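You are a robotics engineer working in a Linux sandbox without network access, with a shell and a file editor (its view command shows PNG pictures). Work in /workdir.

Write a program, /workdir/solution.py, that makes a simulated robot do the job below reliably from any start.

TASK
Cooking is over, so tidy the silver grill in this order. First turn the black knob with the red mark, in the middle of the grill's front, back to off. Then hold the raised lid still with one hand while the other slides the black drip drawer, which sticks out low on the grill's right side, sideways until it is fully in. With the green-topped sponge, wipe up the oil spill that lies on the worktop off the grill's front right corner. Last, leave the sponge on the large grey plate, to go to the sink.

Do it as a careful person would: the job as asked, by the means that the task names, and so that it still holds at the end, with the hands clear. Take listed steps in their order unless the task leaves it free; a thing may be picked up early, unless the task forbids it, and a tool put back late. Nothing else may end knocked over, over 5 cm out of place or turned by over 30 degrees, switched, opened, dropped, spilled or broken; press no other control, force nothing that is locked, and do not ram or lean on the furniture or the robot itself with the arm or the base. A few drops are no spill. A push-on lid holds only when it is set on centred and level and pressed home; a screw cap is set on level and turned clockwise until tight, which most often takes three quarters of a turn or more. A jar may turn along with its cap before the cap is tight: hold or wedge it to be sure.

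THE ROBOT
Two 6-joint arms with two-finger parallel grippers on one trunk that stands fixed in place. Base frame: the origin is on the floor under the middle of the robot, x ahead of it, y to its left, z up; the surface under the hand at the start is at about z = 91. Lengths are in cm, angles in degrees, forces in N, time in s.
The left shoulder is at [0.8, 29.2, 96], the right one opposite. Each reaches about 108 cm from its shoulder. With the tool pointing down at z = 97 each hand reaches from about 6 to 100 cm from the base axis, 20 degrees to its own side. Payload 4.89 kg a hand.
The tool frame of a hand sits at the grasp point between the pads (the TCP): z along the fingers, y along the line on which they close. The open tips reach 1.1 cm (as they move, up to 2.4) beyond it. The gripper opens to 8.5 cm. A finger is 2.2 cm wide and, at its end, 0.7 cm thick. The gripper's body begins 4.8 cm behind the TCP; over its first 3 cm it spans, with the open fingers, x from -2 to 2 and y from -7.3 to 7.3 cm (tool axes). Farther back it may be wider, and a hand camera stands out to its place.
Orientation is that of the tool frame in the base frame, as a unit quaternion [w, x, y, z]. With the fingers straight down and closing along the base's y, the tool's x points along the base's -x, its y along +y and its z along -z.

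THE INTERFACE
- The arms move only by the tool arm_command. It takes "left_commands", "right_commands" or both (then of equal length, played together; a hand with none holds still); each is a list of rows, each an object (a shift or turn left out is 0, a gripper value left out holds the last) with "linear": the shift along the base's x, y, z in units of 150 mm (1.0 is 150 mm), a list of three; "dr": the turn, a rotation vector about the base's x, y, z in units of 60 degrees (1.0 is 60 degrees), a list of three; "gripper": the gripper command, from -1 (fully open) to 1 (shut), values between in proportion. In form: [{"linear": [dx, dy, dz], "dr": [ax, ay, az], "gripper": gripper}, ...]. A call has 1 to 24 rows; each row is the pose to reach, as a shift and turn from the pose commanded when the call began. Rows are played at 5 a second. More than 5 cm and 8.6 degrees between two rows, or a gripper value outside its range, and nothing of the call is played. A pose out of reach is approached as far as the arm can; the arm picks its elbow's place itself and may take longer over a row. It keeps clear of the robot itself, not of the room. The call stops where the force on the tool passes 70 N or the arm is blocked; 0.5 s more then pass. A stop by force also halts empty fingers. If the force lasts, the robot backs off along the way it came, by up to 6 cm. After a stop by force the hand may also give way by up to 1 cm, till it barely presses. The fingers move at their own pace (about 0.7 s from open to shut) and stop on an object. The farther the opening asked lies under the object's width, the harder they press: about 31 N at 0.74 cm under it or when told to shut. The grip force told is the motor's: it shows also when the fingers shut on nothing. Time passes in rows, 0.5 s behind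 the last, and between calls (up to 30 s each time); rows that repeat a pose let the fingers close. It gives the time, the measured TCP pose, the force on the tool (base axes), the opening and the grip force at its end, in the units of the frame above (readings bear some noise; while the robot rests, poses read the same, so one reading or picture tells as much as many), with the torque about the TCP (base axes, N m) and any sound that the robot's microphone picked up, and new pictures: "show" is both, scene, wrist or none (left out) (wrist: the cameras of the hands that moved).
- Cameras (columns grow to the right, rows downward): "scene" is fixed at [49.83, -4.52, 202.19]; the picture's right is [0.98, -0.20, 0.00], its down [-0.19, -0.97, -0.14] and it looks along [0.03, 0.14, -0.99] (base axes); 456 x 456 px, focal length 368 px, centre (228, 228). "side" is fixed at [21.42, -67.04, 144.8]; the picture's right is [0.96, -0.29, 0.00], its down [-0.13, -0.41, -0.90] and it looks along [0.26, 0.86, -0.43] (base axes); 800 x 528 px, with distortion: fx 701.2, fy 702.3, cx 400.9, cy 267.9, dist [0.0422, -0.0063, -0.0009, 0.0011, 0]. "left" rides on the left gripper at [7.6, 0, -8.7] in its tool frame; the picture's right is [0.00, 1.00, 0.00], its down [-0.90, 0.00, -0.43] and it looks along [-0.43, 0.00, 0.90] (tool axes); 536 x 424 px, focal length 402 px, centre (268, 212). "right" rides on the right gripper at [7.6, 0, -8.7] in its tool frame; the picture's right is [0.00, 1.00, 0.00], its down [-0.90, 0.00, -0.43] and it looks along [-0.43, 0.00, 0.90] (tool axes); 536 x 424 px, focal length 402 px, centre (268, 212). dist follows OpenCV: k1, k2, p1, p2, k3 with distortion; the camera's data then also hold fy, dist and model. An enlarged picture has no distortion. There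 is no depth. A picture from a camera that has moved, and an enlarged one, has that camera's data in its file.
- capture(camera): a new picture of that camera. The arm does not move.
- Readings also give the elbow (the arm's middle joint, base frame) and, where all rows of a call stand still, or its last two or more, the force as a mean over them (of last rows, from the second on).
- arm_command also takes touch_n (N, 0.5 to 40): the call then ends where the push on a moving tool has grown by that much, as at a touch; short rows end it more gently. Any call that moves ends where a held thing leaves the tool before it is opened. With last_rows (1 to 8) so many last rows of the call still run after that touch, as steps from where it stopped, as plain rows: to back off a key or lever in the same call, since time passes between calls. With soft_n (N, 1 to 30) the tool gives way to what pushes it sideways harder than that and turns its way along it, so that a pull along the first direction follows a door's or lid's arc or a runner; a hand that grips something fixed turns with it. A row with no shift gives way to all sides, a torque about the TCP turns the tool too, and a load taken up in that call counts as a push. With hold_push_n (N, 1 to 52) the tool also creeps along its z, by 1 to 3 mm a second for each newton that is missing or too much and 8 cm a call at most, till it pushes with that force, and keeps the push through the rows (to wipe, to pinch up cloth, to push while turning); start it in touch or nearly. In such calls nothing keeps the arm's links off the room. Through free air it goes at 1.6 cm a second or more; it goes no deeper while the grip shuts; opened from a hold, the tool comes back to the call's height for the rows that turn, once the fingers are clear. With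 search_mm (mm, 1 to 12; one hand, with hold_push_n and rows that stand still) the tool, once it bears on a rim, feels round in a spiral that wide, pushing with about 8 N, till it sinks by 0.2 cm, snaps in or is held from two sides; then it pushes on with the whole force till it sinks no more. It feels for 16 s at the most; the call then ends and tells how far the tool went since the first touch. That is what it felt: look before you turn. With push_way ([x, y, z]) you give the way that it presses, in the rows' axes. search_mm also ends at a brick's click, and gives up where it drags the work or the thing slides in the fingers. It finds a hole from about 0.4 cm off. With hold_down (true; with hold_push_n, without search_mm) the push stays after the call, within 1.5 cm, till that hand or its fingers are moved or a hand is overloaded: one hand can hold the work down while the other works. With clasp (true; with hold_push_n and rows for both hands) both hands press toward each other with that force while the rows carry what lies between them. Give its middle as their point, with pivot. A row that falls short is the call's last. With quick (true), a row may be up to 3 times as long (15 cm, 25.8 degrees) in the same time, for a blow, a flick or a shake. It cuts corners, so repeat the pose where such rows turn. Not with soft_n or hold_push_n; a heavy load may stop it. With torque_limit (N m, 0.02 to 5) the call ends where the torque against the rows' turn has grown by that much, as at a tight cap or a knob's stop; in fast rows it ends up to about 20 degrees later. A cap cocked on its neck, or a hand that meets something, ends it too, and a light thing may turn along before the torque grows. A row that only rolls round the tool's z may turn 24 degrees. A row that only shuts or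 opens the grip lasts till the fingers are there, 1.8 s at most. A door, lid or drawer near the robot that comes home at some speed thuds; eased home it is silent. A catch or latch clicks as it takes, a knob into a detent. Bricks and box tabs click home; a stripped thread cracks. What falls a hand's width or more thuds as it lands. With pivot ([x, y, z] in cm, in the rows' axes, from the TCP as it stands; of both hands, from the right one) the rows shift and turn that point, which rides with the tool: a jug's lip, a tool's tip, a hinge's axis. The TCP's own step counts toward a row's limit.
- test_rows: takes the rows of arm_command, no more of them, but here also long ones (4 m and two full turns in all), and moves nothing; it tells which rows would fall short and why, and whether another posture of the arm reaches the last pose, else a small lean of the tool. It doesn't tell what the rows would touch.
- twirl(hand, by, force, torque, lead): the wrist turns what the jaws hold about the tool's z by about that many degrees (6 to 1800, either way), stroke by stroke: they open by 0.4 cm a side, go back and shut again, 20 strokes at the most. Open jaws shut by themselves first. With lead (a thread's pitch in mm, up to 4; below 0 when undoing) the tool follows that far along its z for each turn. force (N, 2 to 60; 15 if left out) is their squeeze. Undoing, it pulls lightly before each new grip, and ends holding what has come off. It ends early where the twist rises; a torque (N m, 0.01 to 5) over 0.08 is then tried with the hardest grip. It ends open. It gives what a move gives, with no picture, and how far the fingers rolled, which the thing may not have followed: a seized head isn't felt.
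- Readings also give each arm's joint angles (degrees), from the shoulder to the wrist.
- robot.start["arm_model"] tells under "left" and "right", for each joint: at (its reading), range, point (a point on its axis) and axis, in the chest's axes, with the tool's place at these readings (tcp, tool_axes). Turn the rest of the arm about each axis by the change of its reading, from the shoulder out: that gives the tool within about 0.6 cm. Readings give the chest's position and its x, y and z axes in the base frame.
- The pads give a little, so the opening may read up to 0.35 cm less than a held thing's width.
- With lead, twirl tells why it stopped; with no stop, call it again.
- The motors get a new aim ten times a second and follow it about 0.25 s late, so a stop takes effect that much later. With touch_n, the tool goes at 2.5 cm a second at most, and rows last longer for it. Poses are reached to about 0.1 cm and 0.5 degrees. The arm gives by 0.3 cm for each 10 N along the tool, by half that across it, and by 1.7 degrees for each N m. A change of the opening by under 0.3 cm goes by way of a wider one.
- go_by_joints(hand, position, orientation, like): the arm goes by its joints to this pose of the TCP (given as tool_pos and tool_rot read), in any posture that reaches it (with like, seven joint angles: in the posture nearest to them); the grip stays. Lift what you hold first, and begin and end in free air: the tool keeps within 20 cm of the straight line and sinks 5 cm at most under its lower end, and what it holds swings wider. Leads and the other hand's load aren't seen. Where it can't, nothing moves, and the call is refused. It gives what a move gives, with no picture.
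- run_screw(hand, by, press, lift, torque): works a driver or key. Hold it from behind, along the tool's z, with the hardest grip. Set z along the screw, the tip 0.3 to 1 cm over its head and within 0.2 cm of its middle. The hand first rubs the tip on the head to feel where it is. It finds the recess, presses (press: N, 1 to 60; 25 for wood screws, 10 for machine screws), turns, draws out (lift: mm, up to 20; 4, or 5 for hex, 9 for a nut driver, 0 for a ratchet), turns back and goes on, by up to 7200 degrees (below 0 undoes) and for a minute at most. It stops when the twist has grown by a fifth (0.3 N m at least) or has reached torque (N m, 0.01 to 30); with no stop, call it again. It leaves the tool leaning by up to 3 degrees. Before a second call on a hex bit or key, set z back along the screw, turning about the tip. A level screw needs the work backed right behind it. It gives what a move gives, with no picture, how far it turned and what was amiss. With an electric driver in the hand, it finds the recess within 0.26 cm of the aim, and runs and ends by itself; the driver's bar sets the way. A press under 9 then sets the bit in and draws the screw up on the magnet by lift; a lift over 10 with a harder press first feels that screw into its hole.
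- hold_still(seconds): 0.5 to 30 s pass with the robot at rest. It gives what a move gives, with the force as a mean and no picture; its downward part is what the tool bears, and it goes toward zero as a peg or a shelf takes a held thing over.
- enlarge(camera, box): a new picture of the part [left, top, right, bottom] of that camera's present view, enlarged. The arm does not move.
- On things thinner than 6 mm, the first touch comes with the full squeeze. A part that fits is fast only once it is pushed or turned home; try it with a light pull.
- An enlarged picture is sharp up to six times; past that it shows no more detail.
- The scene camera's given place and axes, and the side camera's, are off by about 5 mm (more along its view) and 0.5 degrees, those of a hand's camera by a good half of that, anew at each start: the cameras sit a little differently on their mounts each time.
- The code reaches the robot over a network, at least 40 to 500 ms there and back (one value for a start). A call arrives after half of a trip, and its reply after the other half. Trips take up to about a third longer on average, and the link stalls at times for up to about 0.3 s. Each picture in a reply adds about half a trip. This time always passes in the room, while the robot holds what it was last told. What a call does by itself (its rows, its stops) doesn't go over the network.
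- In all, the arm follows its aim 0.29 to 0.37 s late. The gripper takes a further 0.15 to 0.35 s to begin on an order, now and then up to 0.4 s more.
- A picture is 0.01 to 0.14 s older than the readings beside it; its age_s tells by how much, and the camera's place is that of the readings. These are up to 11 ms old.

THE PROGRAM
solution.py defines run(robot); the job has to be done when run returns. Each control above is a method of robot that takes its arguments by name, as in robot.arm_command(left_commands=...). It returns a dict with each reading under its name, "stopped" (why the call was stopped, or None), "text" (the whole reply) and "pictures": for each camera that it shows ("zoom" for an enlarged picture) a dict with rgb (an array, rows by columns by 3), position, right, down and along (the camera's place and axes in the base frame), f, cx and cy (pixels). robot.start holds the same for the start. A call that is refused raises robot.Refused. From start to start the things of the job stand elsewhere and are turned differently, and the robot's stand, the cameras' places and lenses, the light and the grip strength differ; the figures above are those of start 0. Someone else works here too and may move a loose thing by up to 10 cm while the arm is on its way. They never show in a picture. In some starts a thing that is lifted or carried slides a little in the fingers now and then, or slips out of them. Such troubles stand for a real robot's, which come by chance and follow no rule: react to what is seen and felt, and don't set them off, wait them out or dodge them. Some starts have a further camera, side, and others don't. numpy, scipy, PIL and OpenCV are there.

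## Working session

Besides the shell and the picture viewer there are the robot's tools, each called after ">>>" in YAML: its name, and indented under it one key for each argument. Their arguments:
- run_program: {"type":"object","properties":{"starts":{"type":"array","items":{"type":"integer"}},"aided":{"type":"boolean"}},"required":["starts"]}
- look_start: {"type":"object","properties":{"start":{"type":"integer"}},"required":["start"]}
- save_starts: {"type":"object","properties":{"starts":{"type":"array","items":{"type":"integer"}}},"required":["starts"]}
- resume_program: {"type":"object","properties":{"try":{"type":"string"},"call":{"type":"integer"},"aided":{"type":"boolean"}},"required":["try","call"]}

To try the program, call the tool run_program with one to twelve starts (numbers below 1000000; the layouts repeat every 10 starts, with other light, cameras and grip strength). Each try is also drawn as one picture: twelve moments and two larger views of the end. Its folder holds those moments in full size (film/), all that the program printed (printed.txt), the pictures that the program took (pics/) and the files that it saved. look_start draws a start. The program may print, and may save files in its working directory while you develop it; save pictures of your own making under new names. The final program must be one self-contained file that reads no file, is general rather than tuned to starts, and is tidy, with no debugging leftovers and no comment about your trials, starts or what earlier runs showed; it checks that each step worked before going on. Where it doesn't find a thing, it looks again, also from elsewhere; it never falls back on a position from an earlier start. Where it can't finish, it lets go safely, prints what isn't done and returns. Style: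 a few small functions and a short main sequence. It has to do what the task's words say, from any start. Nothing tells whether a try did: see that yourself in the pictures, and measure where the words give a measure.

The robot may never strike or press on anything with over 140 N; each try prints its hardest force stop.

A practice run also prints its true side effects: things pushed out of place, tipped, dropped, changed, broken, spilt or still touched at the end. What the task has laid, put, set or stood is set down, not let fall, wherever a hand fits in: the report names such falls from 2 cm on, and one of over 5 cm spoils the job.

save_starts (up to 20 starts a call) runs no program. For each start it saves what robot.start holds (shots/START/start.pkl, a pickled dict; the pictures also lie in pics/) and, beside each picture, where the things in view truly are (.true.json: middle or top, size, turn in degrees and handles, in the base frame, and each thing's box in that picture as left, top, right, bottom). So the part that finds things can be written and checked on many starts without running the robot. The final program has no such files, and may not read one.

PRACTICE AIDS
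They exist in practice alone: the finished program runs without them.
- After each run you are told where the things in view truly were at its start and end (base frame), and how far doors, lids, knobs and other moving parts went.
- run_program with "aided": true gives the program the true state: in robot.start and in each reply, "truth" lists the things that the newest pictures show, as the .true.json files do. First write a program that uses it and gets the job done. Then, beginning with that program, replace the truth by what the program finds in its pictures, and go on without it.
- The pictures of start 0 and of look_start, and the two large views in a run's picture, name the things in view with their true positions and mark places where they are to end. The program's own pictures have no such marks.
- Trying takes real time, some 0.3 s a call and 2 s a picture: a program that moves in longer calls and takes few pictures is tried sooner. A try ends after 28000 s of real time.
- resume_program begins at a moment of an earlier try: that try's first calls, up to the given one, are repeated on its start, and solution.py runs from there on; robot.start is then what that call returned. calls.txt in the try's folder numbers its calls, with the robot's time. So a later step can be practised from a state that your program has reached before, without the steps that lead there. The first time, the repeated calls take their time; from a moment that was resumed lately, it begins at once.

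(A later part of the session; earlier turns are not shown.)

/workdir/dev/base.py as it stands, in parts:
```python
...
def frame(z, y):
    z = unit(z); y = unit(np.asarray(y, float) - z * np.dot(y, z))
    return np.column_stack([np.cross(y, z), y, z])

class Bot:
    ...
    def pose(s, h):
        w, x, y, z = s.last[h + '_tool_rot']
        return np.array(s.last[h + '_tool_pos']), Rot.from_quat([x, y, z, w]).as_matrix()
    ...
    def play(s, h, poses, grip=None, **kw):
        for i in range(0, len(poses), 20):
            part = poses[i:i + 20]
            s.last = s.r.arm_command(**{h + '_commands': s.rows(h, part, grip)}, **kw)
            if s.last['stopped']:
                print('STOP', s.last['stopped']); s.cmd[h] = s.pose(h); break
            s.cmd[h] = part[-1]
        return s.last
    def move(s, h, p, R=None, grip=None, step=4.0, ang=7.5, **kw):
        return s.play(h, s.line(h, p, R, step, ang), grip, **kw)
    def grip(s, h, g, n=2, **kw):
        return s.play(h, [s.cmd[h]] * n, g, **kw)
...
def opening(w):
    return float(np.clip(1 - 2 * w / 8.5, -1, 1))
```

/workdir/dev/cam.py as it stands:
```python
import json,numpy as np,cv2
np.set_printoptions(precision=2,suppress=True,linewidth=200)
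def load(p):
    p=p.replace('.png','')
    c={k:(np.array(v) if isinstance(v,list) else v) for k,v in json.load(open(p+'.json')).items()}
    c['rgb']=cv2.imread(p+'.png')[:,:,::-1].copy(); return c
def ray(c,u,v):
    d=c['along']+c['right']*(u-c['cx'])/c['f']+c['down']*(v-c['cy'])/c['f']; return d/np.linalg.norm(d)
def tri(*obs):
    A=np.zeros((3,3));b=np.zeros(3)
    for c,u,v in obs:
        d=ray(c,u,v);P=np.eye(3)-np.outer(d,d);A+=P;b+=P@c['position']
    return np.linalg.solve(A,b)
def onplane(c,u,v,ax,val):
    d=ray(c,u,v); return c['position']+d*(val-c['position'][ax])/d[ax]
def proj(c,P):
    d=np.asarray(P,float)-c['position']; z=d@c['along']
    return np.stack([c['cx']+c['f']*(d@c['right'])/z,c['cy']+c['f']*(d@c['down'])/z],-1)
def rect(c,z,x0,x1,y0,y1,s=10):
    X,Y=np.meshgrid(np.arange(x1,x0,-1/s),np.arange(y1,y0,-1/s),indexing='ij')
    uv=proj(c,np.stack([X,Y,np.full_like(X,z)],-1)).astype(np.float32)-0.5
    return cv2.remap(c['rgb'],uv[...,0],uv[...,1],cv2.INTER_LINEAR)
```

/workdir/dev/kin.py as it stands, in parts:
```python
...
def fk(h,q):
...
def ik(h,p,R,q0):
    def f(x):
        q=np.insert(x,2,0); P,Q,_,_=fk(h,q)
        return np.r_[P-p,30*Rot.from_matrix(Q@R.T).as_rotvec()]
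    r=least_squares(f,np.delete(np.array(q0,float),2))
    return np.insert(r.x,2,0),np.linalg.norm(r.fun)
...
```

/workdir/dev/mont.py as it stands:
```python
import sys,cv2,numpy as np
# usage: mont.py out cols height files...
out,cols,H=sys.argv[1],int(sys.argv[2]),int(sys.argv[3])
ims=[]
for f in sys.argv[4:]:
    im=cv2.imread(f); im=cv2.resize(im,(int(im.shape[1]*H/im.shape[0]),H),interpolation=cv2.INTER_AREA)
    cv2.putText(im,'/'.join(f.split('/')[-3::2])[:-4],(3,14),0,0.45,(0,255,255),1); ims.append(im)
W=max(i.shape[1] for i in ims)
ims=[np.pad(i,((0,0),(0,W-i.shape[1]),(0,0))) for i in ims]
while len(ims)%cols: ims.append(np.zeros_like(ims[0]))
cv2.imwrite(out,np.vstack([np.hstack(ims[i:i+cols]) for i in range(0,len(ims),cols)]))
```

>>> resume_program:
  try: "004_start0"
  call: 18
  aided: true

```text
start 0: the program ran to its end; ended at 83 s after 20 calls; force stops 0; side effects: sponge was laid on the spill, not wiped over it; picture: runs/005_start0/film.png
truly, at the start (base frame, cm): function dial middle [57.2, 15.1, 95.7], turned to 80.5 degrees (shut 0.0, open 80.0); grill lid middle [90.1, 15.0, 120.4], turned to 90.0 degrees (shut 0.0, open 90.0); drip drawer middle [72.0, -5.2, 92.9], slid to 9.0 (shut 0.0, open 9.5); sponge middle [43.0, 6.4, 92.6]; dinner plate middle [37.0, 31.0, 92.2], turned -90.0 degrees; heat dial middle [57.2, 8.0, 95.6], turned to 216.0 degrees (shut 0.0, open 216.0)
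truly, at the end (base frame, cm): function dial middle [57.2, 15.1, 95.7], turned to -0.3 degrees (shut 0.0, open 80.0); grill lid middle [90.1, 15.0, 120.4], turned to 90.0 degrees (shut 0.0, open 90.0); drip drawer middle [72.0, 3.8, 92.9], slid to 0.0 (shut 0.0, open 9.5); sponge middle [43.0, 6.4, 92.6]; dinner plate middle [37.0, 31.0, 92.2], turned -90.0 degrees; upper grill plate middle [87.9, 15.0, 114.0], turned to 1.7 degrees (shut 0.0, open 21.0); panini grill middle [71.0, 15.0, 97.4], turned -90.0 degrees; left wall cupboard door middle [82.7, 26.4, 178.9], turned to 0.0 degrees (shut 0.0, open 108.0); kettle lid middle [101.6, 36.4, 112.5], turned to -0.0 degrees (shut 0.0, open 82.0)
truly, parts that move: function dial turns from 0 (shut) to 80 (open) degrees: 80.5 at the start, -5 to 80.5 on the way, -0.3 at the end; grill lid turns from 0 (shut) to 90 (open) degrees: 90 at the start, 90 to 90 on the way, 90 at the end; drip drawer slides from 0 (shut) to 95 (open) mm: 90 at the start, -0 to 90 on the way, 0 at the end; heat dial turns from 0 (shut) to 216 (open) degrees: 216 at the start, 216 to 216 on the way, 216 at the end; upper grill plate turns from 0 (shut) to 21 (open) degrees: 3.7 at the start, 1.7 to 3.7 on the way, 1.7 at the end; middle cabinet drawer slides from 0 (shut) to 475 (open) mm: 0 at the start, 0 to 0 on the way, 0 at the end; kettle switch turns from 0 (shut) to 14 (open) degrees: 0 at the start, 0 to 0 on the way, 0 at the end; kettle lid turns from 0 (shut) to 82 (open) degrees: -0 at the start, -0 to -0 on the way, -0 at the end
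 4.95 0.0 q [7.6, 34.4, 0.0, 59.3, 167.6, 97.2, -87.9] None None
 t 53.8 pos [92.85, 20.03, 131.48] cmd [ 92.84  20.   131.48] F [-0.8, 0.1, -0.1] T [-0.02, -0.24, -0.03] w 2.15 30.5 q [7.6, 34.4, 0.0, 59.3, 167.6, 97.2, -87.9] None None
 t 57.8 pos [70.47, -16.81, 106.26] cmd [ 70.54 -16.85 106.1 ] F [-0.4, -0.1, 0.6] T [-0.01, -0.01, -0.01] w 0.02 23.9 q [3.7, 13.4, 0.0, 108.2, 163.1, 71.6, -87.2] None None
 t 59.9 pos [70.56, -16.82, 94.11] cmd [ 70.54 -16.85  94.1 ] F [0.1, -0.3, 0.1] T [-0.02, 0.0, 0.03] w 0.02 23.5 q [3.6, 25.0, 0.0, 114.7, 181.2, 71.6, -87.1] None None
 t 62.7 pos [70.53, -12.9, 94.13] cmd [ 70.54 -12.85  94.1 ] F [0.7, -0.9, -0.3] T [0.0, 0.01, -0.03] w 0.02 24.0 q [8.0, 26.5, 0.0, 112.3, 181.3, 74.6, -83.7] None None
 t 62.7 pos [92.86, 20.03, 131.47] cmd [ 92.84  20.   131.48] F [0.5, 0.6, 0.9] T [0.0, -0.28, 0.03] w 2.15 30.5 q [7.6, 34.4, 0.0, 59.3, 167.6, 97.3, -87.9] None None
[] ['stopped', 'text', 'time_s', 'truth', 'pictures']
 t 64.7 pos [70.46, -9.89, 94.13] cmd [70.54 -9.85 94.1 ] F [-0.1, -1.2, -0.4] T [-0.02, -0.04, 0.0] w 0.02 24.3 q [11.2, 27.8, 0.0, 110.2, 181.1, 76.8, -81.2] None None
 t 64.7 pos [92.86, 20.03, 131.47] cmd [ 92.84  20.   131.48] F [-0.5, -0.3, -0.7] T [-0.01, -0.03, 0.01] w 2.15 31.2 q [7.6, 34.4, 0.0, 59.3, 167.6, 97.3, -87.9] None None
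[] ['stopped', 'text', 'time_s', 'truth', 'pictures']
 t 66.8 pos [70.51, -6.9, 94.14] cmd [70.54 -6.85 94.1 ] F [0.9, -0.8, -1.6] T [0.0, -0.02, -0.03] w 0.02 24.4 q [14.3, 29.3, 0.0, 107.6, 180.6, 78.9, -78.9] None None
 t 66.8 pos [92.86, 20.03, 131.47] cmd [ 92.84  20.   131.48] F [-0.3, 0.2, -0.3] T [0.01, 0.07, 0.06] w 2.15 30.6 q [7.6, 34.4, 0.0, 59.3, 167.6, 97.3, -87.9] None None
[] ['stopped', 'text', 'time_s', 'truth', 'pictures']
 t 71.0 pos [70.53, -5.07, 94.1] cmd [70.54 -4.35 94.1 ] F [-3.1, -19.2, -1.1] T [-0.17, 0.04, -0.23] w 0.02 23.8 q [16.5, 30.3, 0.0, 105.8, 179.6, 81.2, -77.1] None None
 t 71.0 pos [92.87, 20.03, 131.47] cmd [ 92.84  20.   131.48] F [-1.5, 2.1, 1.0] T [-0.04, -0.12, -0.03] w 2.15 31.2 q [7.5, 34.4, 0.0, 59.3, 167.6, 97.2, -87.9] None None
[] ['stopped', 'text', 'time_s', 'truth', 'pictures']
 t 77.0 pos [92.87, 20.04, 131.47] cmd [ 92.84  20.   131.48] F [-0.8, -0.9, 0.0] T [-0.02, -0.02, 0.05] w 5.05 0.1 q [7.5, 34.4, 0.0, 59.3, 167.6, 97.2, -87.9] None None
 t 79.2 pos [69.81, 20.03, 137.99] cmd [ 69.77  20.   138.09] F [0.3, 0.5, 0.4] T [0.02, -0.01, 0.0] w 5.05 0.1 q [11.6, 3.1, 0.0, 92.0, 168.9, 101.1, -86.8] None None
```

```bash
cd /workdir; d=$(ls -d runs/* | tail -1); ls $d/pics/*.png | xargs -n1 basename | xargs; python3 dev/mont.py pics/a.png 4 300 $(ls $d/pics/*.png | grep -v 000_ | grep -v scene | tail -10)
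```

```text
024_left.png 030_left.png 032_left.png 033_left.png 035_left.png 036_right.png 038_right.png 039_side.png 044_right.png 046_side.png 048_right.png
```

View /workdir/pics/a.png

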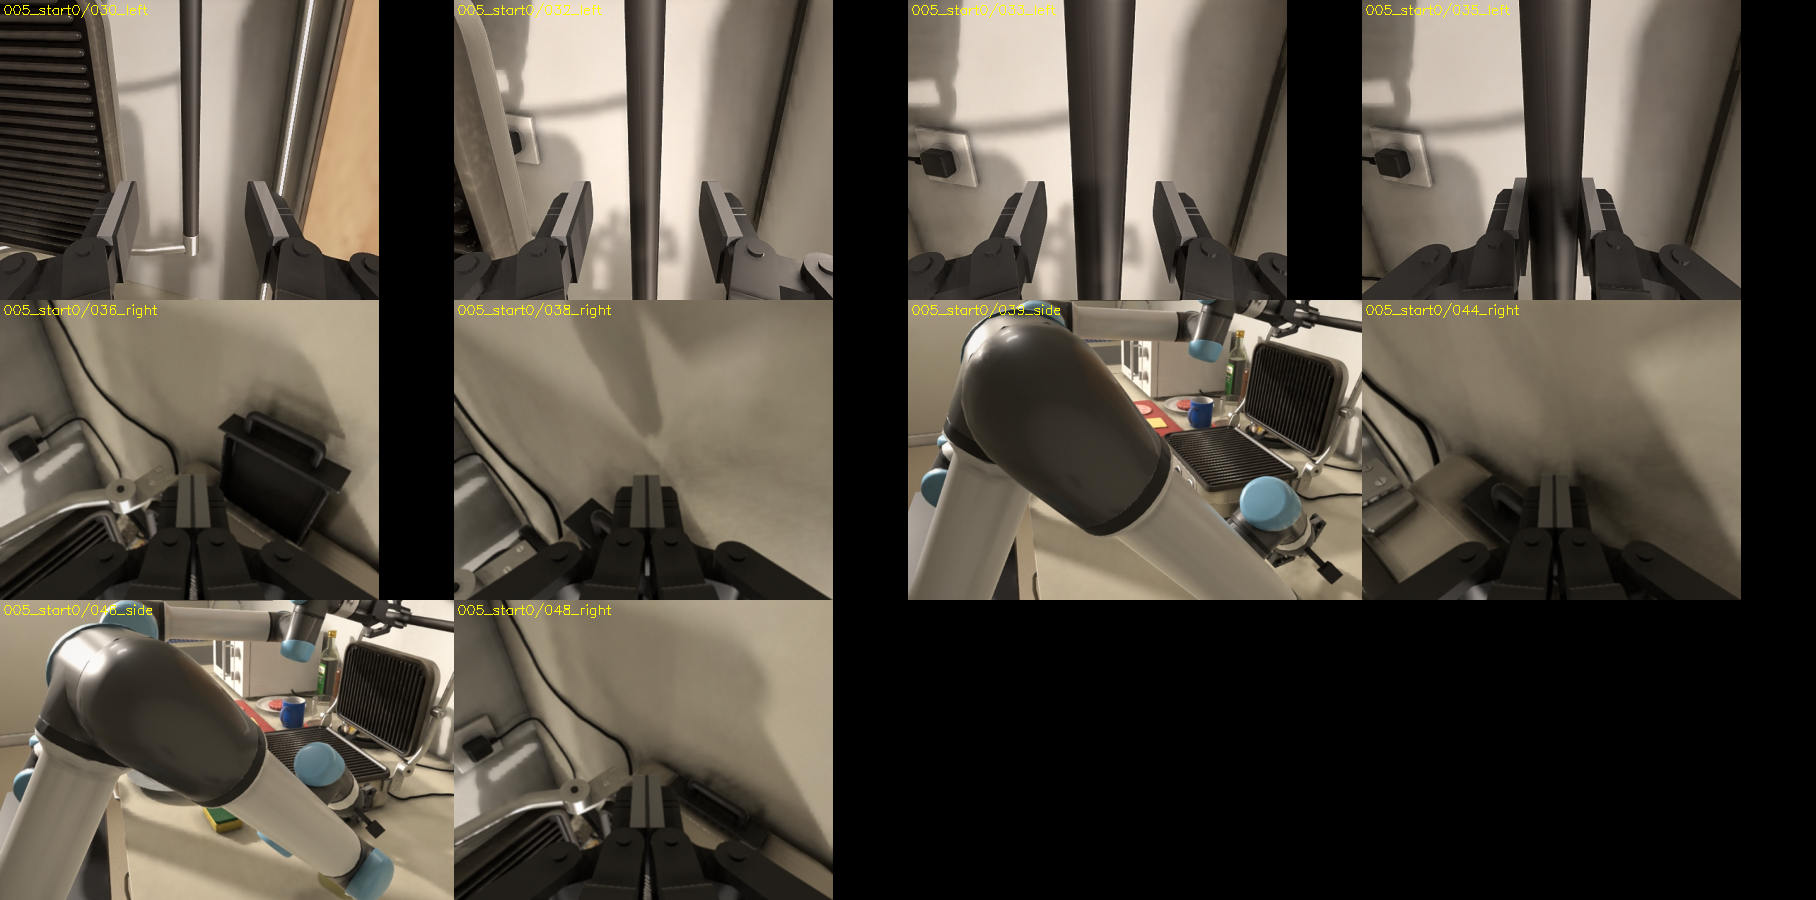

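```bash
cd /workdir; tail -2 runs/005_start0/calls.txt; cat dev/base.py > solution.py; cat >> solution.py <<'EOF'

def extra(b): print([l for l in b.last['text'].split('\n') if not l.startswith(('left', 'right', 'chest', 'time'))])
def run(robot):
    b = Bot(robot)
    def down(a): return frame([0, 0, -1], [np.cos(np.radians(a)), np.sin(np.radians(a)), 0])
    def say(t):
        L = b.last; print(t, L['time_s'], L['left_tool_pos'], L['left_ft_force'], L['left_wrist_torque'], L['left_grip_width'], L['left_finger_force'], end=' '); extra(b)
    b.move('left', [43, 6.4, 112], down(5), grip=-1, show='wrist')
    b.move('left', [43, 6.4, 93.9], step=2, show='wrist'); say('down')
    b.grip('left', 1, show='wrist'); say('grip')
    b.move('left', [43, 6.4, 97], step=1); say('lift')
    b.move('left', [47, -18.7, 97], down(0), show='wrist'); say('over')
    for k, y in enumerate([-18.7, -16, -21.5]):
        b.move('left', [47, y, 96])
        b.move('left', [47, y, 93], step=0.3, touch_n=4); say('touch')
        b.move('left', b.cmd['left'][0] + [21, 0, 0], step=1.2, hold_push_n=8); say('wiped')
        b.cmd['left'] = (b.pose('left')[0], b.cmd['left'][1])
        b.move('left', b.cmd['left'][0] + [0, 0, 3], step=1.2)
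        b.move('left', [43, y, 97], show='wrist'); say('back')
        robot.enlarge(camera='side', box=[300, 328, 760, 528])
EOF
```

```text
37 79.2 s arm_command
38 83.1 s arm_command
```

>>> resume_program:
  try: "005_start0"
  call: 38
  aided: true

```text
start 0: the program ran to its end; ended at 130 s after 23 calls; force stops 0; side effects: sponge is still touched; picture: runs/006_start0/film.png
truly, at the start (base frame, cm): function dial middle [57.2, 15.1, 95.7], turned to 80.5 degrees (shut 0.0, open 80.0); grill lid middle [90.1, 15.0, 120.4], turned to 90.0 degrees (shut 0.0, open 90.0); drip drawer middle [72.0, -5.2, 92.9], slid to 9.0 (shut 0.0, open 9.5); sponge middle [43.0, 6.4, 92.6]; dinner plate middle [37.0, 31.0, 92.2], turned -90.0 degrees; heat dial middle [57.2, 8.0, 95.6], turned to 216.0 degrees (shut 0.0, open 216.0)
truly, at the end (base frame, cm): function dial middle [57.2, 15.1, 95.7], turned to -0.3 degrees (shut 0.0, open 80.0); grill lid middle [90.1, 15.0, 120.4], turned to 90.0 degrees (shut 0.0, open 90.0); drip drawer middle [72.0, 3.8, 92.9], slid to 0.0 (shut 0.0, open 9.5); sponge middle [45.2, -21.5, 93.1]; dinner plate middle [37.0, 31.0, 92.2], turned -90.0 degrees; heat dial middle [57.2, 8.0, 95.6], turned to 216.0 degrees (shut 0.0, open 216.0)
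truly, parts that move: function dial turns from 0 (shut) to 80 (open) degrees: 80.5 at the start, -5 to 80.5 on the way, -0.3 at the end; grill lid turns from 0 (shut) to 90 (open) degrees: 90 at the start, 90 to 90 on the way, 90 at the end; drip drawer slides from 0 (shut) to 95 (open) mm: 90 at the start, -0 to 90 on the way, 0 at the end; heat dial turns from 0 (shut) to 216 (open) degrees: 216 at the start, 216 to 216 on the way, 216 at the end; middle cabinet drawer slides from 0 (shut) to 475 (open) mm: 0 at the start, 0 to 0 on the way, 0 at the end; upper grill plate turns from 0 (shut) to 21 (open) degrees: 3 at the start, 1.7 to 3 on the way, 1.7 at the end; kettle lid turns from 0 (shut) to 82 (open) degrees: -0 at the start, -0 to -0 on the way, -0 at the end; left wall cupboard door turns from 0 (shut) to 108 (open) degrees: 0 at the start, 0 to 0 on the way, 0 at the end
down 89.1 [42.88, 6.41, 93.96] [0.3, -0.2, 0.0] [0.0, 0.01, 0.0] 8.52 0.1 []
grip 91.8 [43.05, 6.4, 94.49] [-0.4, 1.0, 9.4] [0.02, 0.04, 0.02] 2.03 28.0 []
lift 93.5 [43.0, 6.41, 97.05] [-0.9, 0.0, 0.7] [0.0, 0.03, -0.02] 1.79 18.5 []
over 95.9 [46.92, -18.69, 96.94] [-0.7, 0.1, -1.0] [0.03, -0.02, 0.01] 0.69 22.6 []
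STOP stopped in row 4 (left hand): the force on the tool changed by as much as was asked; the commanded pose now lies on the row's line, as far along as the tool got
touch 98.5 [47.06, -18.77, 96.16] [0.2, 1.3, 3.3] [0.02, 0.03, 0.0] 0.69 22.8 ["stopped in row 4 (left hand): the force on the tool changed by as much as was asked; the commanded pose now lies on the row's line, as far along as the tool got"]
wiped 102.9 [67.86, -18.69, 96.13] [-3.3, 0.0, 9.0] [0.02, 0.23, -0.01] 0.57 20.7 []
back 106.6 [43.22, -18.76, 96.71] [0.2, 0.2, 0.2] [0.02, -0.02, 0.01] 0.61 20.3 []
STOP stopped in row 4 (left hand): the force on the tool changed by as much as was asked; the commanded pose now lies on the row's line, as far along as the tool got
touch 109.7 [47.1, -16.14, 96.13] [-3.1, -1.2, 7.4] [-0.12, 0.13, 0.03] 0.55 19.8 ["stopped in row 4 (left hand): the force on the tool changed by as much as was asked; the commanded pose now lies on the row's line, as far along as the tool got"]
wiped 114.1 [68.07, -15.91, 95.52] [-2.4, -0.1, 3.8] [0.0, 0.28, -0.02] 0.52 19.5 []
back 117.8 [43.06, -16.0, 96.84] [0.1, 0.5, 0.8] [0.01, -0.07, -0.03] 0.48 19.0 []
STOP stopped in row 5 (left hand): the force on the tool changed by as much as was asked; the commanded pose now lies on the row's line, as far along as the tool got
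touch 121.1 [46.97, -21.63, 95.47] [-1.2, 1.1, 3.9] [0.04, -0.05, 0.03] 0.48 18.8 ["stopped in row 5 (left hand): the force on the tool changed by as much as was asked; the commanded pose now lies on the row's line, as far along as the tool got"]
wiped 125.5 [67.91, -21.69, 95.14] [-5.3, 0.3, 8.3] [0.02, 0.02, 0.02] 0.48 18.1 []
back 129.3 [43.08, -21.38, 96.58] [0.1, -0.6, 1.0] [-0.02, -0.09, -0.03] 0.49 18.5 []
```

```bash
cd /workdir; d=$(ls -d runs/* | tail -1); ls $d/pics/*.png | xargs -n1 basename | xargs; python3 dev/mont.py pics/a.png 3 240 $(ls $d/pics/*_left.png | tail -7 | head -6) $d/pics/*zoom.png
```

```text
055_left.png 056_left.png 058_left.png 060_left.png 067_left.png 068_zoom.png 075_left.png 076_zoom.png 082_left.png 083_zoom.png
```

View /workdir/pics/a.png

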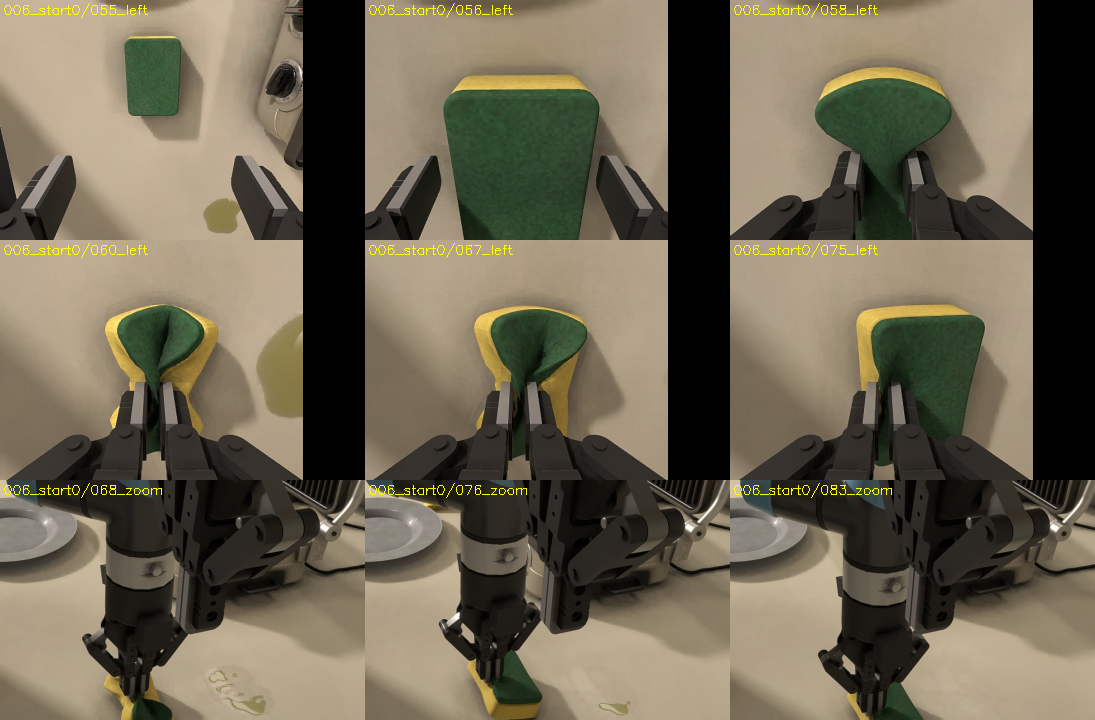

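```bash
cd /workdir; cat dev/base.py > solution.py; cat >> solution.py <<'EOF'

def extra(b): print([l[:60] for l in b.last['text'].split('\n') if not l.startswith(('left', 'right', 'chest', 'time'))])
def run(robot):
    b = Bot(robot)
    def down(a): return frame([0, 0, -1], [np.cos(np.radians(a)), np.sin(np.radians(a)), 0])
    def say(t):
        L = b.last; print(t, L['time_s'], L['left_tool_pos'], L['left_ft_force'], L['left_grip_width'], L['left_finger_force'], [(x['centre'], x.get('top_z')) for x in L['truth'] if x['name'] == 'sponge'], end=' '); extra(b)
    b.move('right', [50, -52, 118], frame([0.1, 0.35, -0.9], [-1, 0.2, 0]))
    b.move('left', [43, 6.4, 112], down(5), grip=-1)
    b.move('left', [43, 6.4, 94.2], step=2); say('down')
    for w in [5.5, 5, 4.5, 4.2]:
        b.grip('left', opening(w)); say('grip')
    b.move('left', [43, 6.4, 97], step=1, show='wrist'); say('lift')
    b.move('left', [47, -18.7, 97], down(0)); say('over')
    for k, y in enumerate([-18.7, -16, -21.5, -18.7]):
        b.move('left', [49, y, 96])
        b.move('left', [49, y, 93], step=0.3, touch_n=3); say('touch')
        p, R = b.cmd['left']
        b.play('left', [(p + [x, 0, 0], R) for x in list(np.linspace(1.8, 18, 10)) + list(np.linspace(16.2, 0, 10))], hold_push_n=7, show='wrist'); say('wiped')
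        b.cmd['left'] = (b.pose('left')[0], b.cmd['left'][1])
        b.move('left', b.cmd['left'][0] + [0, 0, 3], step=1.2)
        b.move('left', [43, y, 97]); say('back')
        robot.enlarge(camera='right', box=[168, 112, 368, 272])
EOF
```

```text
(no output)
```

>>> resume_program:
  try: "005_start0"
  call: 38
  aided: true

```text
start 0: the program ran to its end; ended at 140 s after 34 calls; force stops 0; side effects: sponge was laid on the spill, not wiped over it; pressed on worktop with the arm or base; picture: runs/007_start0/film.png
truly, at the start (base frame, cm): function dial middle [57.2, 15.1, 95.7], turned to 80.5 degrees (shut 0.0, open 80.0); grill lid middle [90.1, 15.0, 120.4], turned to 90.0 degrees (shut 0.0, open 90.0); drip drawer middle [72.0, -5.2, 92.9], slid to 9.0 (shut 0.0, open 9.5); sponge middle [43.0, 6.4, 92.6]; dinner plate middle [37.0, 31.0, 92.2], turned -90.0 degrees; heat dial middle [57.2, 8.0, 95.6], turned to 216.0 degrees (shut 0.0, open 216.0)
truly, at the end (base frame, cm): function dial middle [57.2, 15.1, 95.7], turned to -0.3 degrees (shut 0.0, open 80.0); grill lid middle [90.1, 15.0, 120.4], turned to 90.0 degrees (shut 0.0, open 90.0); drip drawer middle [72.0, 3.8, 92.9], slid to 0.0 (shut 0.0, open 9.5); sponge middle [43.0, 6.4, 92.6]; dinner plate middle [37.0, 31.0, 92.2], turned -90.0 degrees; heat dial middle [57.2, 8.0, 95.6], turned to 216.0 degrees (shut 0.0, open 216.0); panini grill middle [71.0, 15.0, 97.4], turned -90.0 degrees
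truly, parts that move: function dial turns from 0 (shut) to 80 (open) degrees: 80.5 at the start, -0.3 to 80.5 on the way, -0.3 at the end; grill lid turns from 0 (shut) to 90 (open) degrees: 90 at the start, 90 to 90 on the way, 90 at the end; drip drawer slides from 0 (shut) to 95 (open) mm: 90 at the start, 0 to 90 on the way, 0 at the end; heat dial turns from 0 (shut) to 216 (open) degrees: 216 at the start, 216 to 216 on the way, 216 at the end; upper grill plate turns from 0 (shut) to 21 (open) degrees: 1.7 at the start, 1.7 to 1.7 on the way, 1.7 at the end; left wall cupboard door turns from 0 (shut) to 108 (open) degrees: 0 at the start, 0 to 0 on the way, 0 at the end; kettle lid turns from 0 (shut) to 82 (open) degrees: -0 at the start, -0 to -0 on the way, -0 at the end
outside); the commanded pose is now the measured one
touch 127.1 [52.87, -14.36, 100.07] [0.8, -0.7, 0.1] 4.25 0.1 [([43.0, 6.4, 92.6], 94.2)] ['the right upper arm leant on something, up to 67 N', 'hardest press of base, trunk or arm so far: 104 N', 'stops so far: 18', 'stopped in row 3 (right hand): the arm was blocked (upper ar']
STOP stopped in row 4 (left hand): the arm was blocked; the commanded pose is now the measured one
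wiped 128.6 [57.09, -14.41, 100.22] [-0.6, 0.1, -0.1] 4.25 0.1 [([43.0, 6.4, 92.6], 94.2)] ['the right upper arm leant on something, up to 64 N', 'hardest press of base, trunk or arm so far: 104 N', 'stops so far: 19', 'stopped in row 4 (left hand): the arm was blocked; the comma']
STOP stopped in row 2 (right hand): the arm was blocked (upper arm on something outside); the commanded pose is now the measured one
back 131.1 [56.78, -14.54, 103.1] [0.6, 0.1, -0.2] 4.25 0.0 [([43.0, 6.4, 92.6], 94.2)] ['the right upper arm leant on something, up to 82 N', 'hardest press of base, trunk or arm so far: 104 N', 'stops so far: 20', 'stopped in row 2 (right hand): the arm was blocked (upper ar']
STOP stopped in row 3 (left hand): the arm was blocked (forearm on something outside); the commanded pose is now the measured one
STOP stopped in row 3 (right hand): the arm was blocked (upper arm on something outside); the commanded pose is now the measured one
touch 134.4 [53.16, -16.34, 100.09] [-0.4, 0.1, 0.2] 4.25 0.0 [([43.0, 6.4, 92.6], 94.2)] ['the right upper arm leant on something, up to 65 N', 'hardest press of base, trunk or arm so far: 104 N', 'stops so far: 22', 'stopped in row 3 (right hand): the arm was blocked (upper ar']
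STOP stopped in row 4 (left hand): the arm was blocked (forearm on something outside); the commanded pose is now the measured one
wiped 135.7 [55.98, -16.42, 100.16] [-0.5, 0.6, -0.2] 4.25 0.1 [([43.0, 6.4, 92.6], 94.2)] ['the right upper arm leant on something, up to 74 N', 'hardest press of base, trunk or arm so far: 104 N', 'stops so far: 23', 'stopped in row 4 (left hand): the arm was blocked (forearm o']
STOP stopped in row 2 (right hand): the arm was blocked (upper arm on something outside); the commanded pose is now the measured one
back 139.2 [55.35, -16.5, 102.88] [0.4, 0.4, 0.9] 4.25 0.1 [([43.0, 6.4, 92.6], 94.2)] ['the right upper arm leant on something, up to 77 N', 'hardest press of base, trunk or arm so far: 104 N', 'stops so far: 24', 'stopped in row 2 (right hand): the arm was blocked (upper ar']
```

```bash
cd /workdir; d=$(ls -d runs/* | tail -1); ls $d/pics/*.png | xargs -n1 basename | xargs; python3 dev/mont.py pics/a.png 4 330 $(ls $d/pics/*_left.png | tail -4) $d/pics/*zoom.png
```

```text
065_left.png 066_left.png 072_left.png 076_zoom.png 079_left.png 083_zoom.png 086_left.png 090_zoom.png 093_left.png 097_zoom.png
```

View /workdir/pics/a.png

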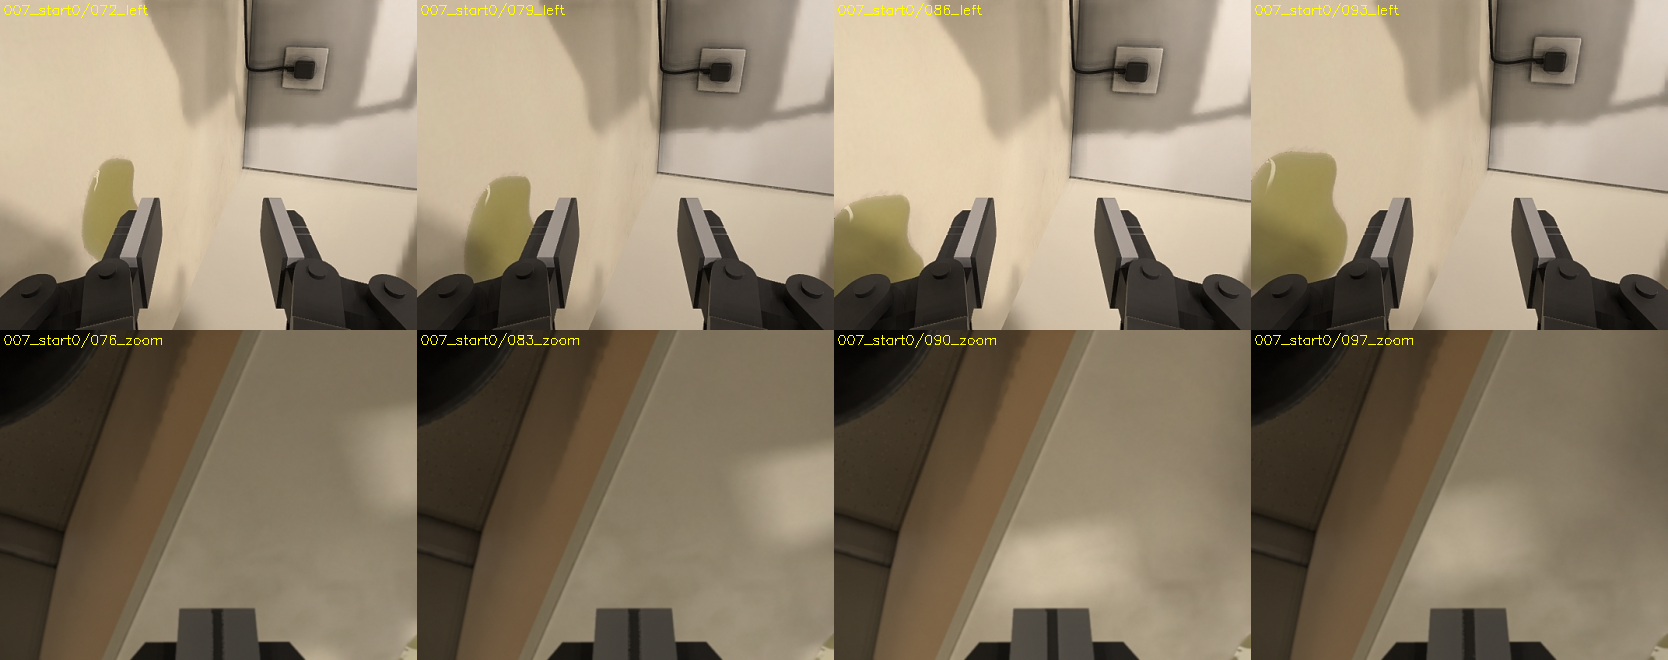

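```bash
cd /workdir; head -c 1500 runs/007_start0/printed.txt; cat > /tmp/t.py <<'EOF'
import sys; sys.path.insert(0,'/workdir/dev')
from kin import *
np.set_printoptions(precision=1,suppress=True,linewidth=200)
print()
q,e=ik('right',np.array([35,-45,128]),frame([0,0,-1],[0,1,0]),[-20,-20,0,90,70,90,-20]); print(q,e)
q,e=ik('right',np.array([50,-52,118]),frame([0.1, 0.35, -0.9], [-1, 0.2, 0]),q); print(q,e,fk('right',q)[2])
from cam import *
ims=[rect(load(f'/workdir/shots/{s}/pics/000_{c}'),91,-10,110,-60,70,4) for s,c in [(2,'scene'),(9,'scene'),(6,'scene')]]
cv2.imwrite('/workdir/pics/a.png',np.hstack(ims)[:,:,::-1])
EOF
python3 /tmp/t.py
```

```text
STOP stopped in row 5 (right hand): the arm was blocked (upper arm on something outside); the commanded pose is now the measured one
STOP stopped in row 2 (right hand): the arm was blocked (upper arm on something outside); the commanded pose is now the measured one
STOP stopped in row 2 (right hand): the arm was blocked (upper arm on something outside); the commanded pose is now the measured one
down 87.9 [69.5, 20.05, 138.08] [-0.2, 0.2, 0.3] 8.54 0.0 [([43.0, 6.4, 92.6], 94.2)] ['the right upper arm leant on something, up to 87 N', 'hardest press of base, trunk or arm so far: 92 N', 'stops so far: 3', 'stopped in row 2 (right hand): the arm was blocked (upper ar']
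STOP stopped in row 2 (right hand): the arm was blocked (upper arm on something outside); the commanded pose is now the measured one
grip 90.8 [69.71, 20.01, 137.99] [-0.3, 0.0, 0.6] 5.54 0.0 [([43.0, 6.4, 92.6], 94.2)] ['the right upper arm leant on something, up to 82 N', 'hardest press of base, trunk or arm so far: 92 N', 'stops so far: 4', 'stopped in row 2 (right hand): the arm was blocked (upper ar']
grip 92.4 [69.66, 20.01, 138.03] [0.7, -0.1, 0.7] 5.05 0.1 [([43.0, 6.4, 92.6], 94.2)] ['the right upper arm leant on something, up to 77 N', 'hardest press of base, trunk or arm so far: 92 N', 'stops so far: 4']
grip 94.7 [69.69, 19.99, 137.99] [0.2, 0.3, 0.0] 4.52 0.0 [([43.0, 6.4, 92.6], 94.2)] ['the right upper arm leant on something, up to 74 N', 'hardest press of base, trunk or arm so far: 92 N', 'stops so
[-33.3 -26.4   0.   88.8  62.5  90.  -33.3] 1.254576306817151e-11
[ -41.4   -7.2    0.    91.4   74.3   70.2 -121.5] 3.3762909678582023e-12 [[  6.  -42.   96. ]
 [ 15.1 -31.6  96. ]
 [ 15.1 -31.6  96. ]
 [  2.5 -37.9 138.2]
 [ 31.7 -63.7 142.1]
 [ 40.1 -54.2 142.1]
 [ 48.5 -57.1 131.2]]
```

View /workdir/pics/a.png

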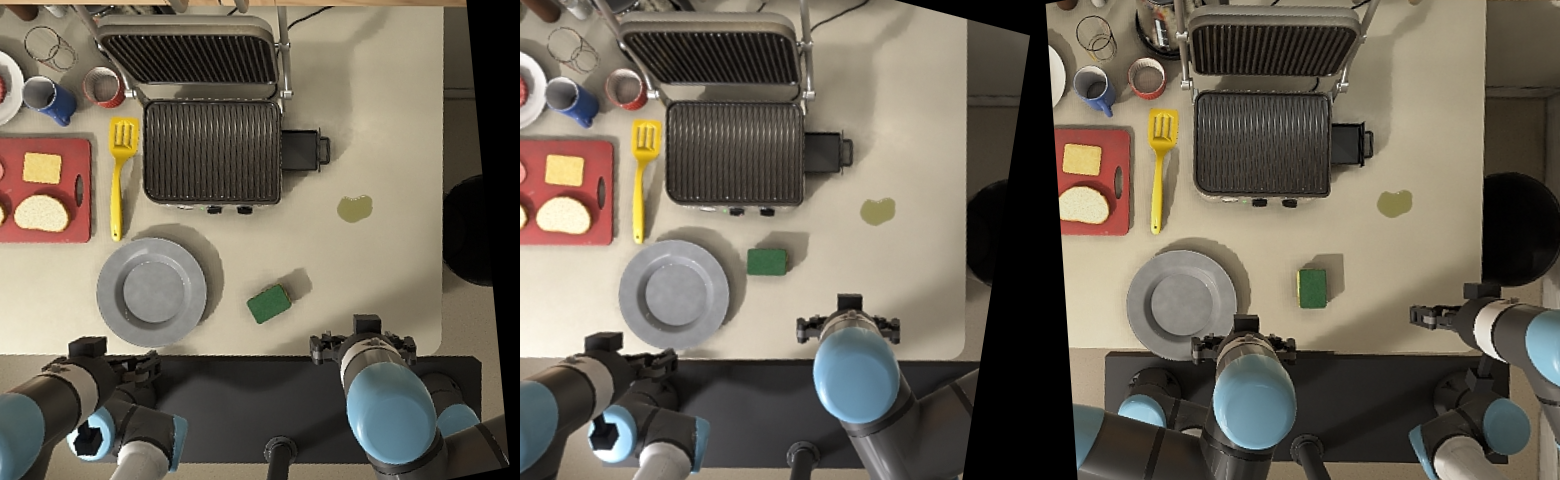

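```bash
cd /workdir; python3 - <<'EOF'
s=open('solution.py').read()
s=s.replace("b.move('right', [50, -52, 118], frame([0.1, 0.35, -0.9], [-1, 0.2, 0]))","b.move('right', [40, -36, 140], frame([0, 0.2, -0.9], [0, 1, 0]))")
s=s.replace("robot.enlarge(camera='right', box=[168, 112, 368, 272])","robot.enlarge(camera='right', box=[230, 140, 370, 280])")
open('solution.py','w').write(s)
EOF
```

```text
(no output)
```

>>> resume_program:
  try: "005_start0"
  call: 38
  aided: true

```text
start 0: the program ran to its end; ended at 145 s after 33 calls; force stops 0; side effects: sponge is still touched; picture: runs/008_start0/film.png
truly, at the start (base frame, cm): function dial middle [57.2, 15.1, 95.7], turned to 80.5 degrees (shut 0.0, open 80.0); grill lid middle [90.1, 15.0, 120.4], turned to 90.0 degrees (shut 0.0, open 90.0); drip drawer middle [72.0, -5.2, 92.9], slid to 9.0 (shut 0.0, open 9.5); sponge middle [43.0, 6.4, 92.6]; dinner plate middle [37.0, 31.0, 92.2], turned -90.0 degrees; heat dial middle [57.2, 8.0, 95.6], turned to 216.0 degrees (shut 0.0, open 216.0)
truly, at the end (base frame, cm): function dial middle [57.2, 15.1, 95.7], turned to -0.3 degrees (shut 0.0, open 80.0); grill lid middle [90.1, 15.0, 120.4], turned to 90.0 degrees (shut 0.0, open 90.0); drip drawer middle [72.0, 3.8, 92.9], slid to 0.0 (shut 0.0, open 9.5); sponge middle [42.8, -18.8, 94.3]; dinner plate middle [37.0, 31.0, 92.2], turned -90.0 degrees; heat dial middle [57.2, 8.0, 95.6], turned to 216.0 degrees (shut 0.0, open 216.0); panini grill middle [71.0, 15.0, 97.4], turned -90.0 degrees
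truly, parts that move: function dial turns from 0 (shut) to 80 (open) degrees: 80.5 at the start, -0.3 to 80.5 on the way, -0.3 at the end; grill lid turns from 0 (shut) to 90 (open) degrees: 90 at the start, 90 to 90 on the way, 90 at the end; drip drawer slides from 0 (shut) to 95 (open) mm: 90 at the start, 0 to 90 on the way, 0 at the end; heat dial turns from 0 (shut) to 216 (open) degrees: 216 at the start, 216 to 216 on the way, 216 at the end; upper grill plate turns from 0 (shut) to 21 (open) degrees: 1.7 at the start, 1.7 to 1.7 on the way, 1.7 at the end; left wall cupboard door turns from 0 (shut) to 108 (open) degrees: 0 at the start, 0 to 0 on the way, 0 at the end; kettle lid turns from 0 (shut) to 82 (open) degrees: -0 at the start, -0 to -0 on the way, -0 at the end
 6.4, 92.6], 94.2)] []
grip 94.5 [43.05, 6.45, 94.37] [-0.2, 0.5, 2.0] 5.19 5.0 [([43.0, 6.4, 92.6], 94.2)] []
grip 96.1 [43.06, 6.43, 94.44] [-0.1, -0.9, 4.9] 4.45 7.6 [([43.0, 6.4, 92.6], 94.2)] []
grip 97.3 [43.06, 6.43, 94.44] [-0.4, -0.1, 4.4] 4.45 7.3 [([43.0, 6.4, 92.6], 94.2)] []
lift 98.8 [42.97, 6.41, 97.07] [-0.3, -0.7, 0.1] 4.4 5.8 [([43.0, 6.3, 94.7], 96.6)] []
over 101.1 [47.05, -18.82, 97.14] [0.7, 0.0, 0.7] 4.4 4.9 [([47.1, -18.9, 94.8], 96.7)] []
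STOP stopped in row 7 (left hand): the force on the tool changed by as much as was asked; the commanded pose now lies on the row's line, as far along as the tool got
touch 104.2 [48.99, -18.74, 94.78] [-0.5, 0.1, 2.0] 4.4 6.5 [([49.0, -18.8, 92.7], 94.3)] ['stopped in row 7 (left hand): the force on the tool changed ']
wiped 109.1 [49.14, -18.7, 94.12] [3.2, -0.2, 6.1] 4.4 8.0 [([49.4, -18.8, 92.6], 94.3)] []
back 111.8 [42.85, -18.72, 96.68] [0.0, 0.3, -0.2] 4.32 5.5 [([42.8, -18.8, 94.3], 96.2)] []
STOP stopped in row 6 (left hand): the force on the tool changed by as much as was asked; the commanded pose now lies on the row's line, as far along as the tool got
touch 115.2 [48.84, -16.04, 94.83] [-0.2, 0.1, 1.6] 4.36 6.0 [([48.8, -16.1, 92.7], 94.3)] ['stopped in row 6 (left hand): the force on the tool changed ']
wiped 120.0 [48.99, -16.0, 94.11] [2.8, -0.5, 5.9] 4.43 7.7 [([49.2, -16.1, 92.6], 94.3)] []
back 122.8 [42.79, -16.01, 96.75] [-0.6, -0.5, -1.2] 4.33 5.4 [([42.8, -16.1, 94.4], 96.3)] []
STOP stopped in row 6 (left hand): the force on the tool changed by as much as was asked; the commanded pose now lies on the row's line, as far along as the tool got
touch 126.4 [48.86, -21.56, 94.81] [-0.2, -0.1, 2.2] 4.35 6.2 [([48.8, -21.6, 92.7], 94.3)] ['stopped in row 6 (left hand): the force on the tool changed ']
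wiped 131.3 [49.02, -21.53, 94.16] [3.5, 0.1, 6.0] 4.4 8.2 [([49.2, -21.6, 92.6], 94.3)] []
back 134.0 [42.82, -21.47, 96.75] [-0.1, -0.2, -0.3] 4.31 5.7 [([42.8, -21.6, 94.4], 96.3)] []
STOP stopped in row 6 (left hand): the force on the tool changed by as much as was asked; the commanded pose now lies on the row's line, as far along as the tool got
touch 137.3 [48.76, -18.7, 94.81] [0.4, 0.4, 1.0] 4.38 6.5 [([48.8, -18.8, 92.7], 94.3)] ['stopped in row 6 (left hand): the force on the tool changed ']
wiped 142.2 [48.97, -18.7, 94.17] [3.2, -0.4, 6.3] 4.42 8.0 [([49.2, -18.8, 92.6], 94.2)] []
back 145.0 [42.86, -18.71, 96.66] [0.7, 0.3, -0.9] 4.31 5.3 [([42.8, -18.8, 94.3], 96.2)] []
```

```bash
cd /workdir; d=$(ls -d runs/* | tail -1); head -8 $d/printed.txt; python3 dev/mont.py pics/a.png 4 330 $(ls $d/pics/*_left.png | tail -4) $d/pics/*zoom.png
```

```text
down 90.3 [43.02, 6.45, 94.24] [-0.3, -0.3, 1.6] 8.51 0.0 [([43.0, 6.4, 92.6], 94.2)] []
grip 92.1 [43.01, 6.46, 94.32] [0.4, 0.3, 3.4] 5.65 4.1 [([43.0, 6.4, 92.6], 94.2)] []
grip 94.5 [43.05, 6.45, 94.37] [-0.2, 0.5, 2.0] 5.19 5.0 [([43.0, 6.4, 92.6], 94.2)] []
grip 96.1 [43.06, 6.43, 94.44] [-0.1, -0.9, 4.9] 4.45 7.6 [([43.0, 6.4, 92.6], 94.2)] []
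grip 97.3 [43.06, 6.43, 94.44] [-0.4, -0.1, 4.4] 4.45 7.3 [([43.0, 6.4, 92.6], 94.2)] []
lift 98.8 [42.97, 6.41, 97.07] [-0.3, -0.7, 0.1] 4.4 5.8 [([43.0, 6.3, 94.7], 96.6)] []
over 101.1 [47.05, -18.82, 97.14] [0.7, 0.0, 0.7] 4.4 4.9 [([47.1, -18.9, 94.8], 96.7)] []
STOP stopped in row 7 (left hand): the force on the tool changed by as much as was asked; the commanded pose now lies on the row's line, as far along as the tool got
```

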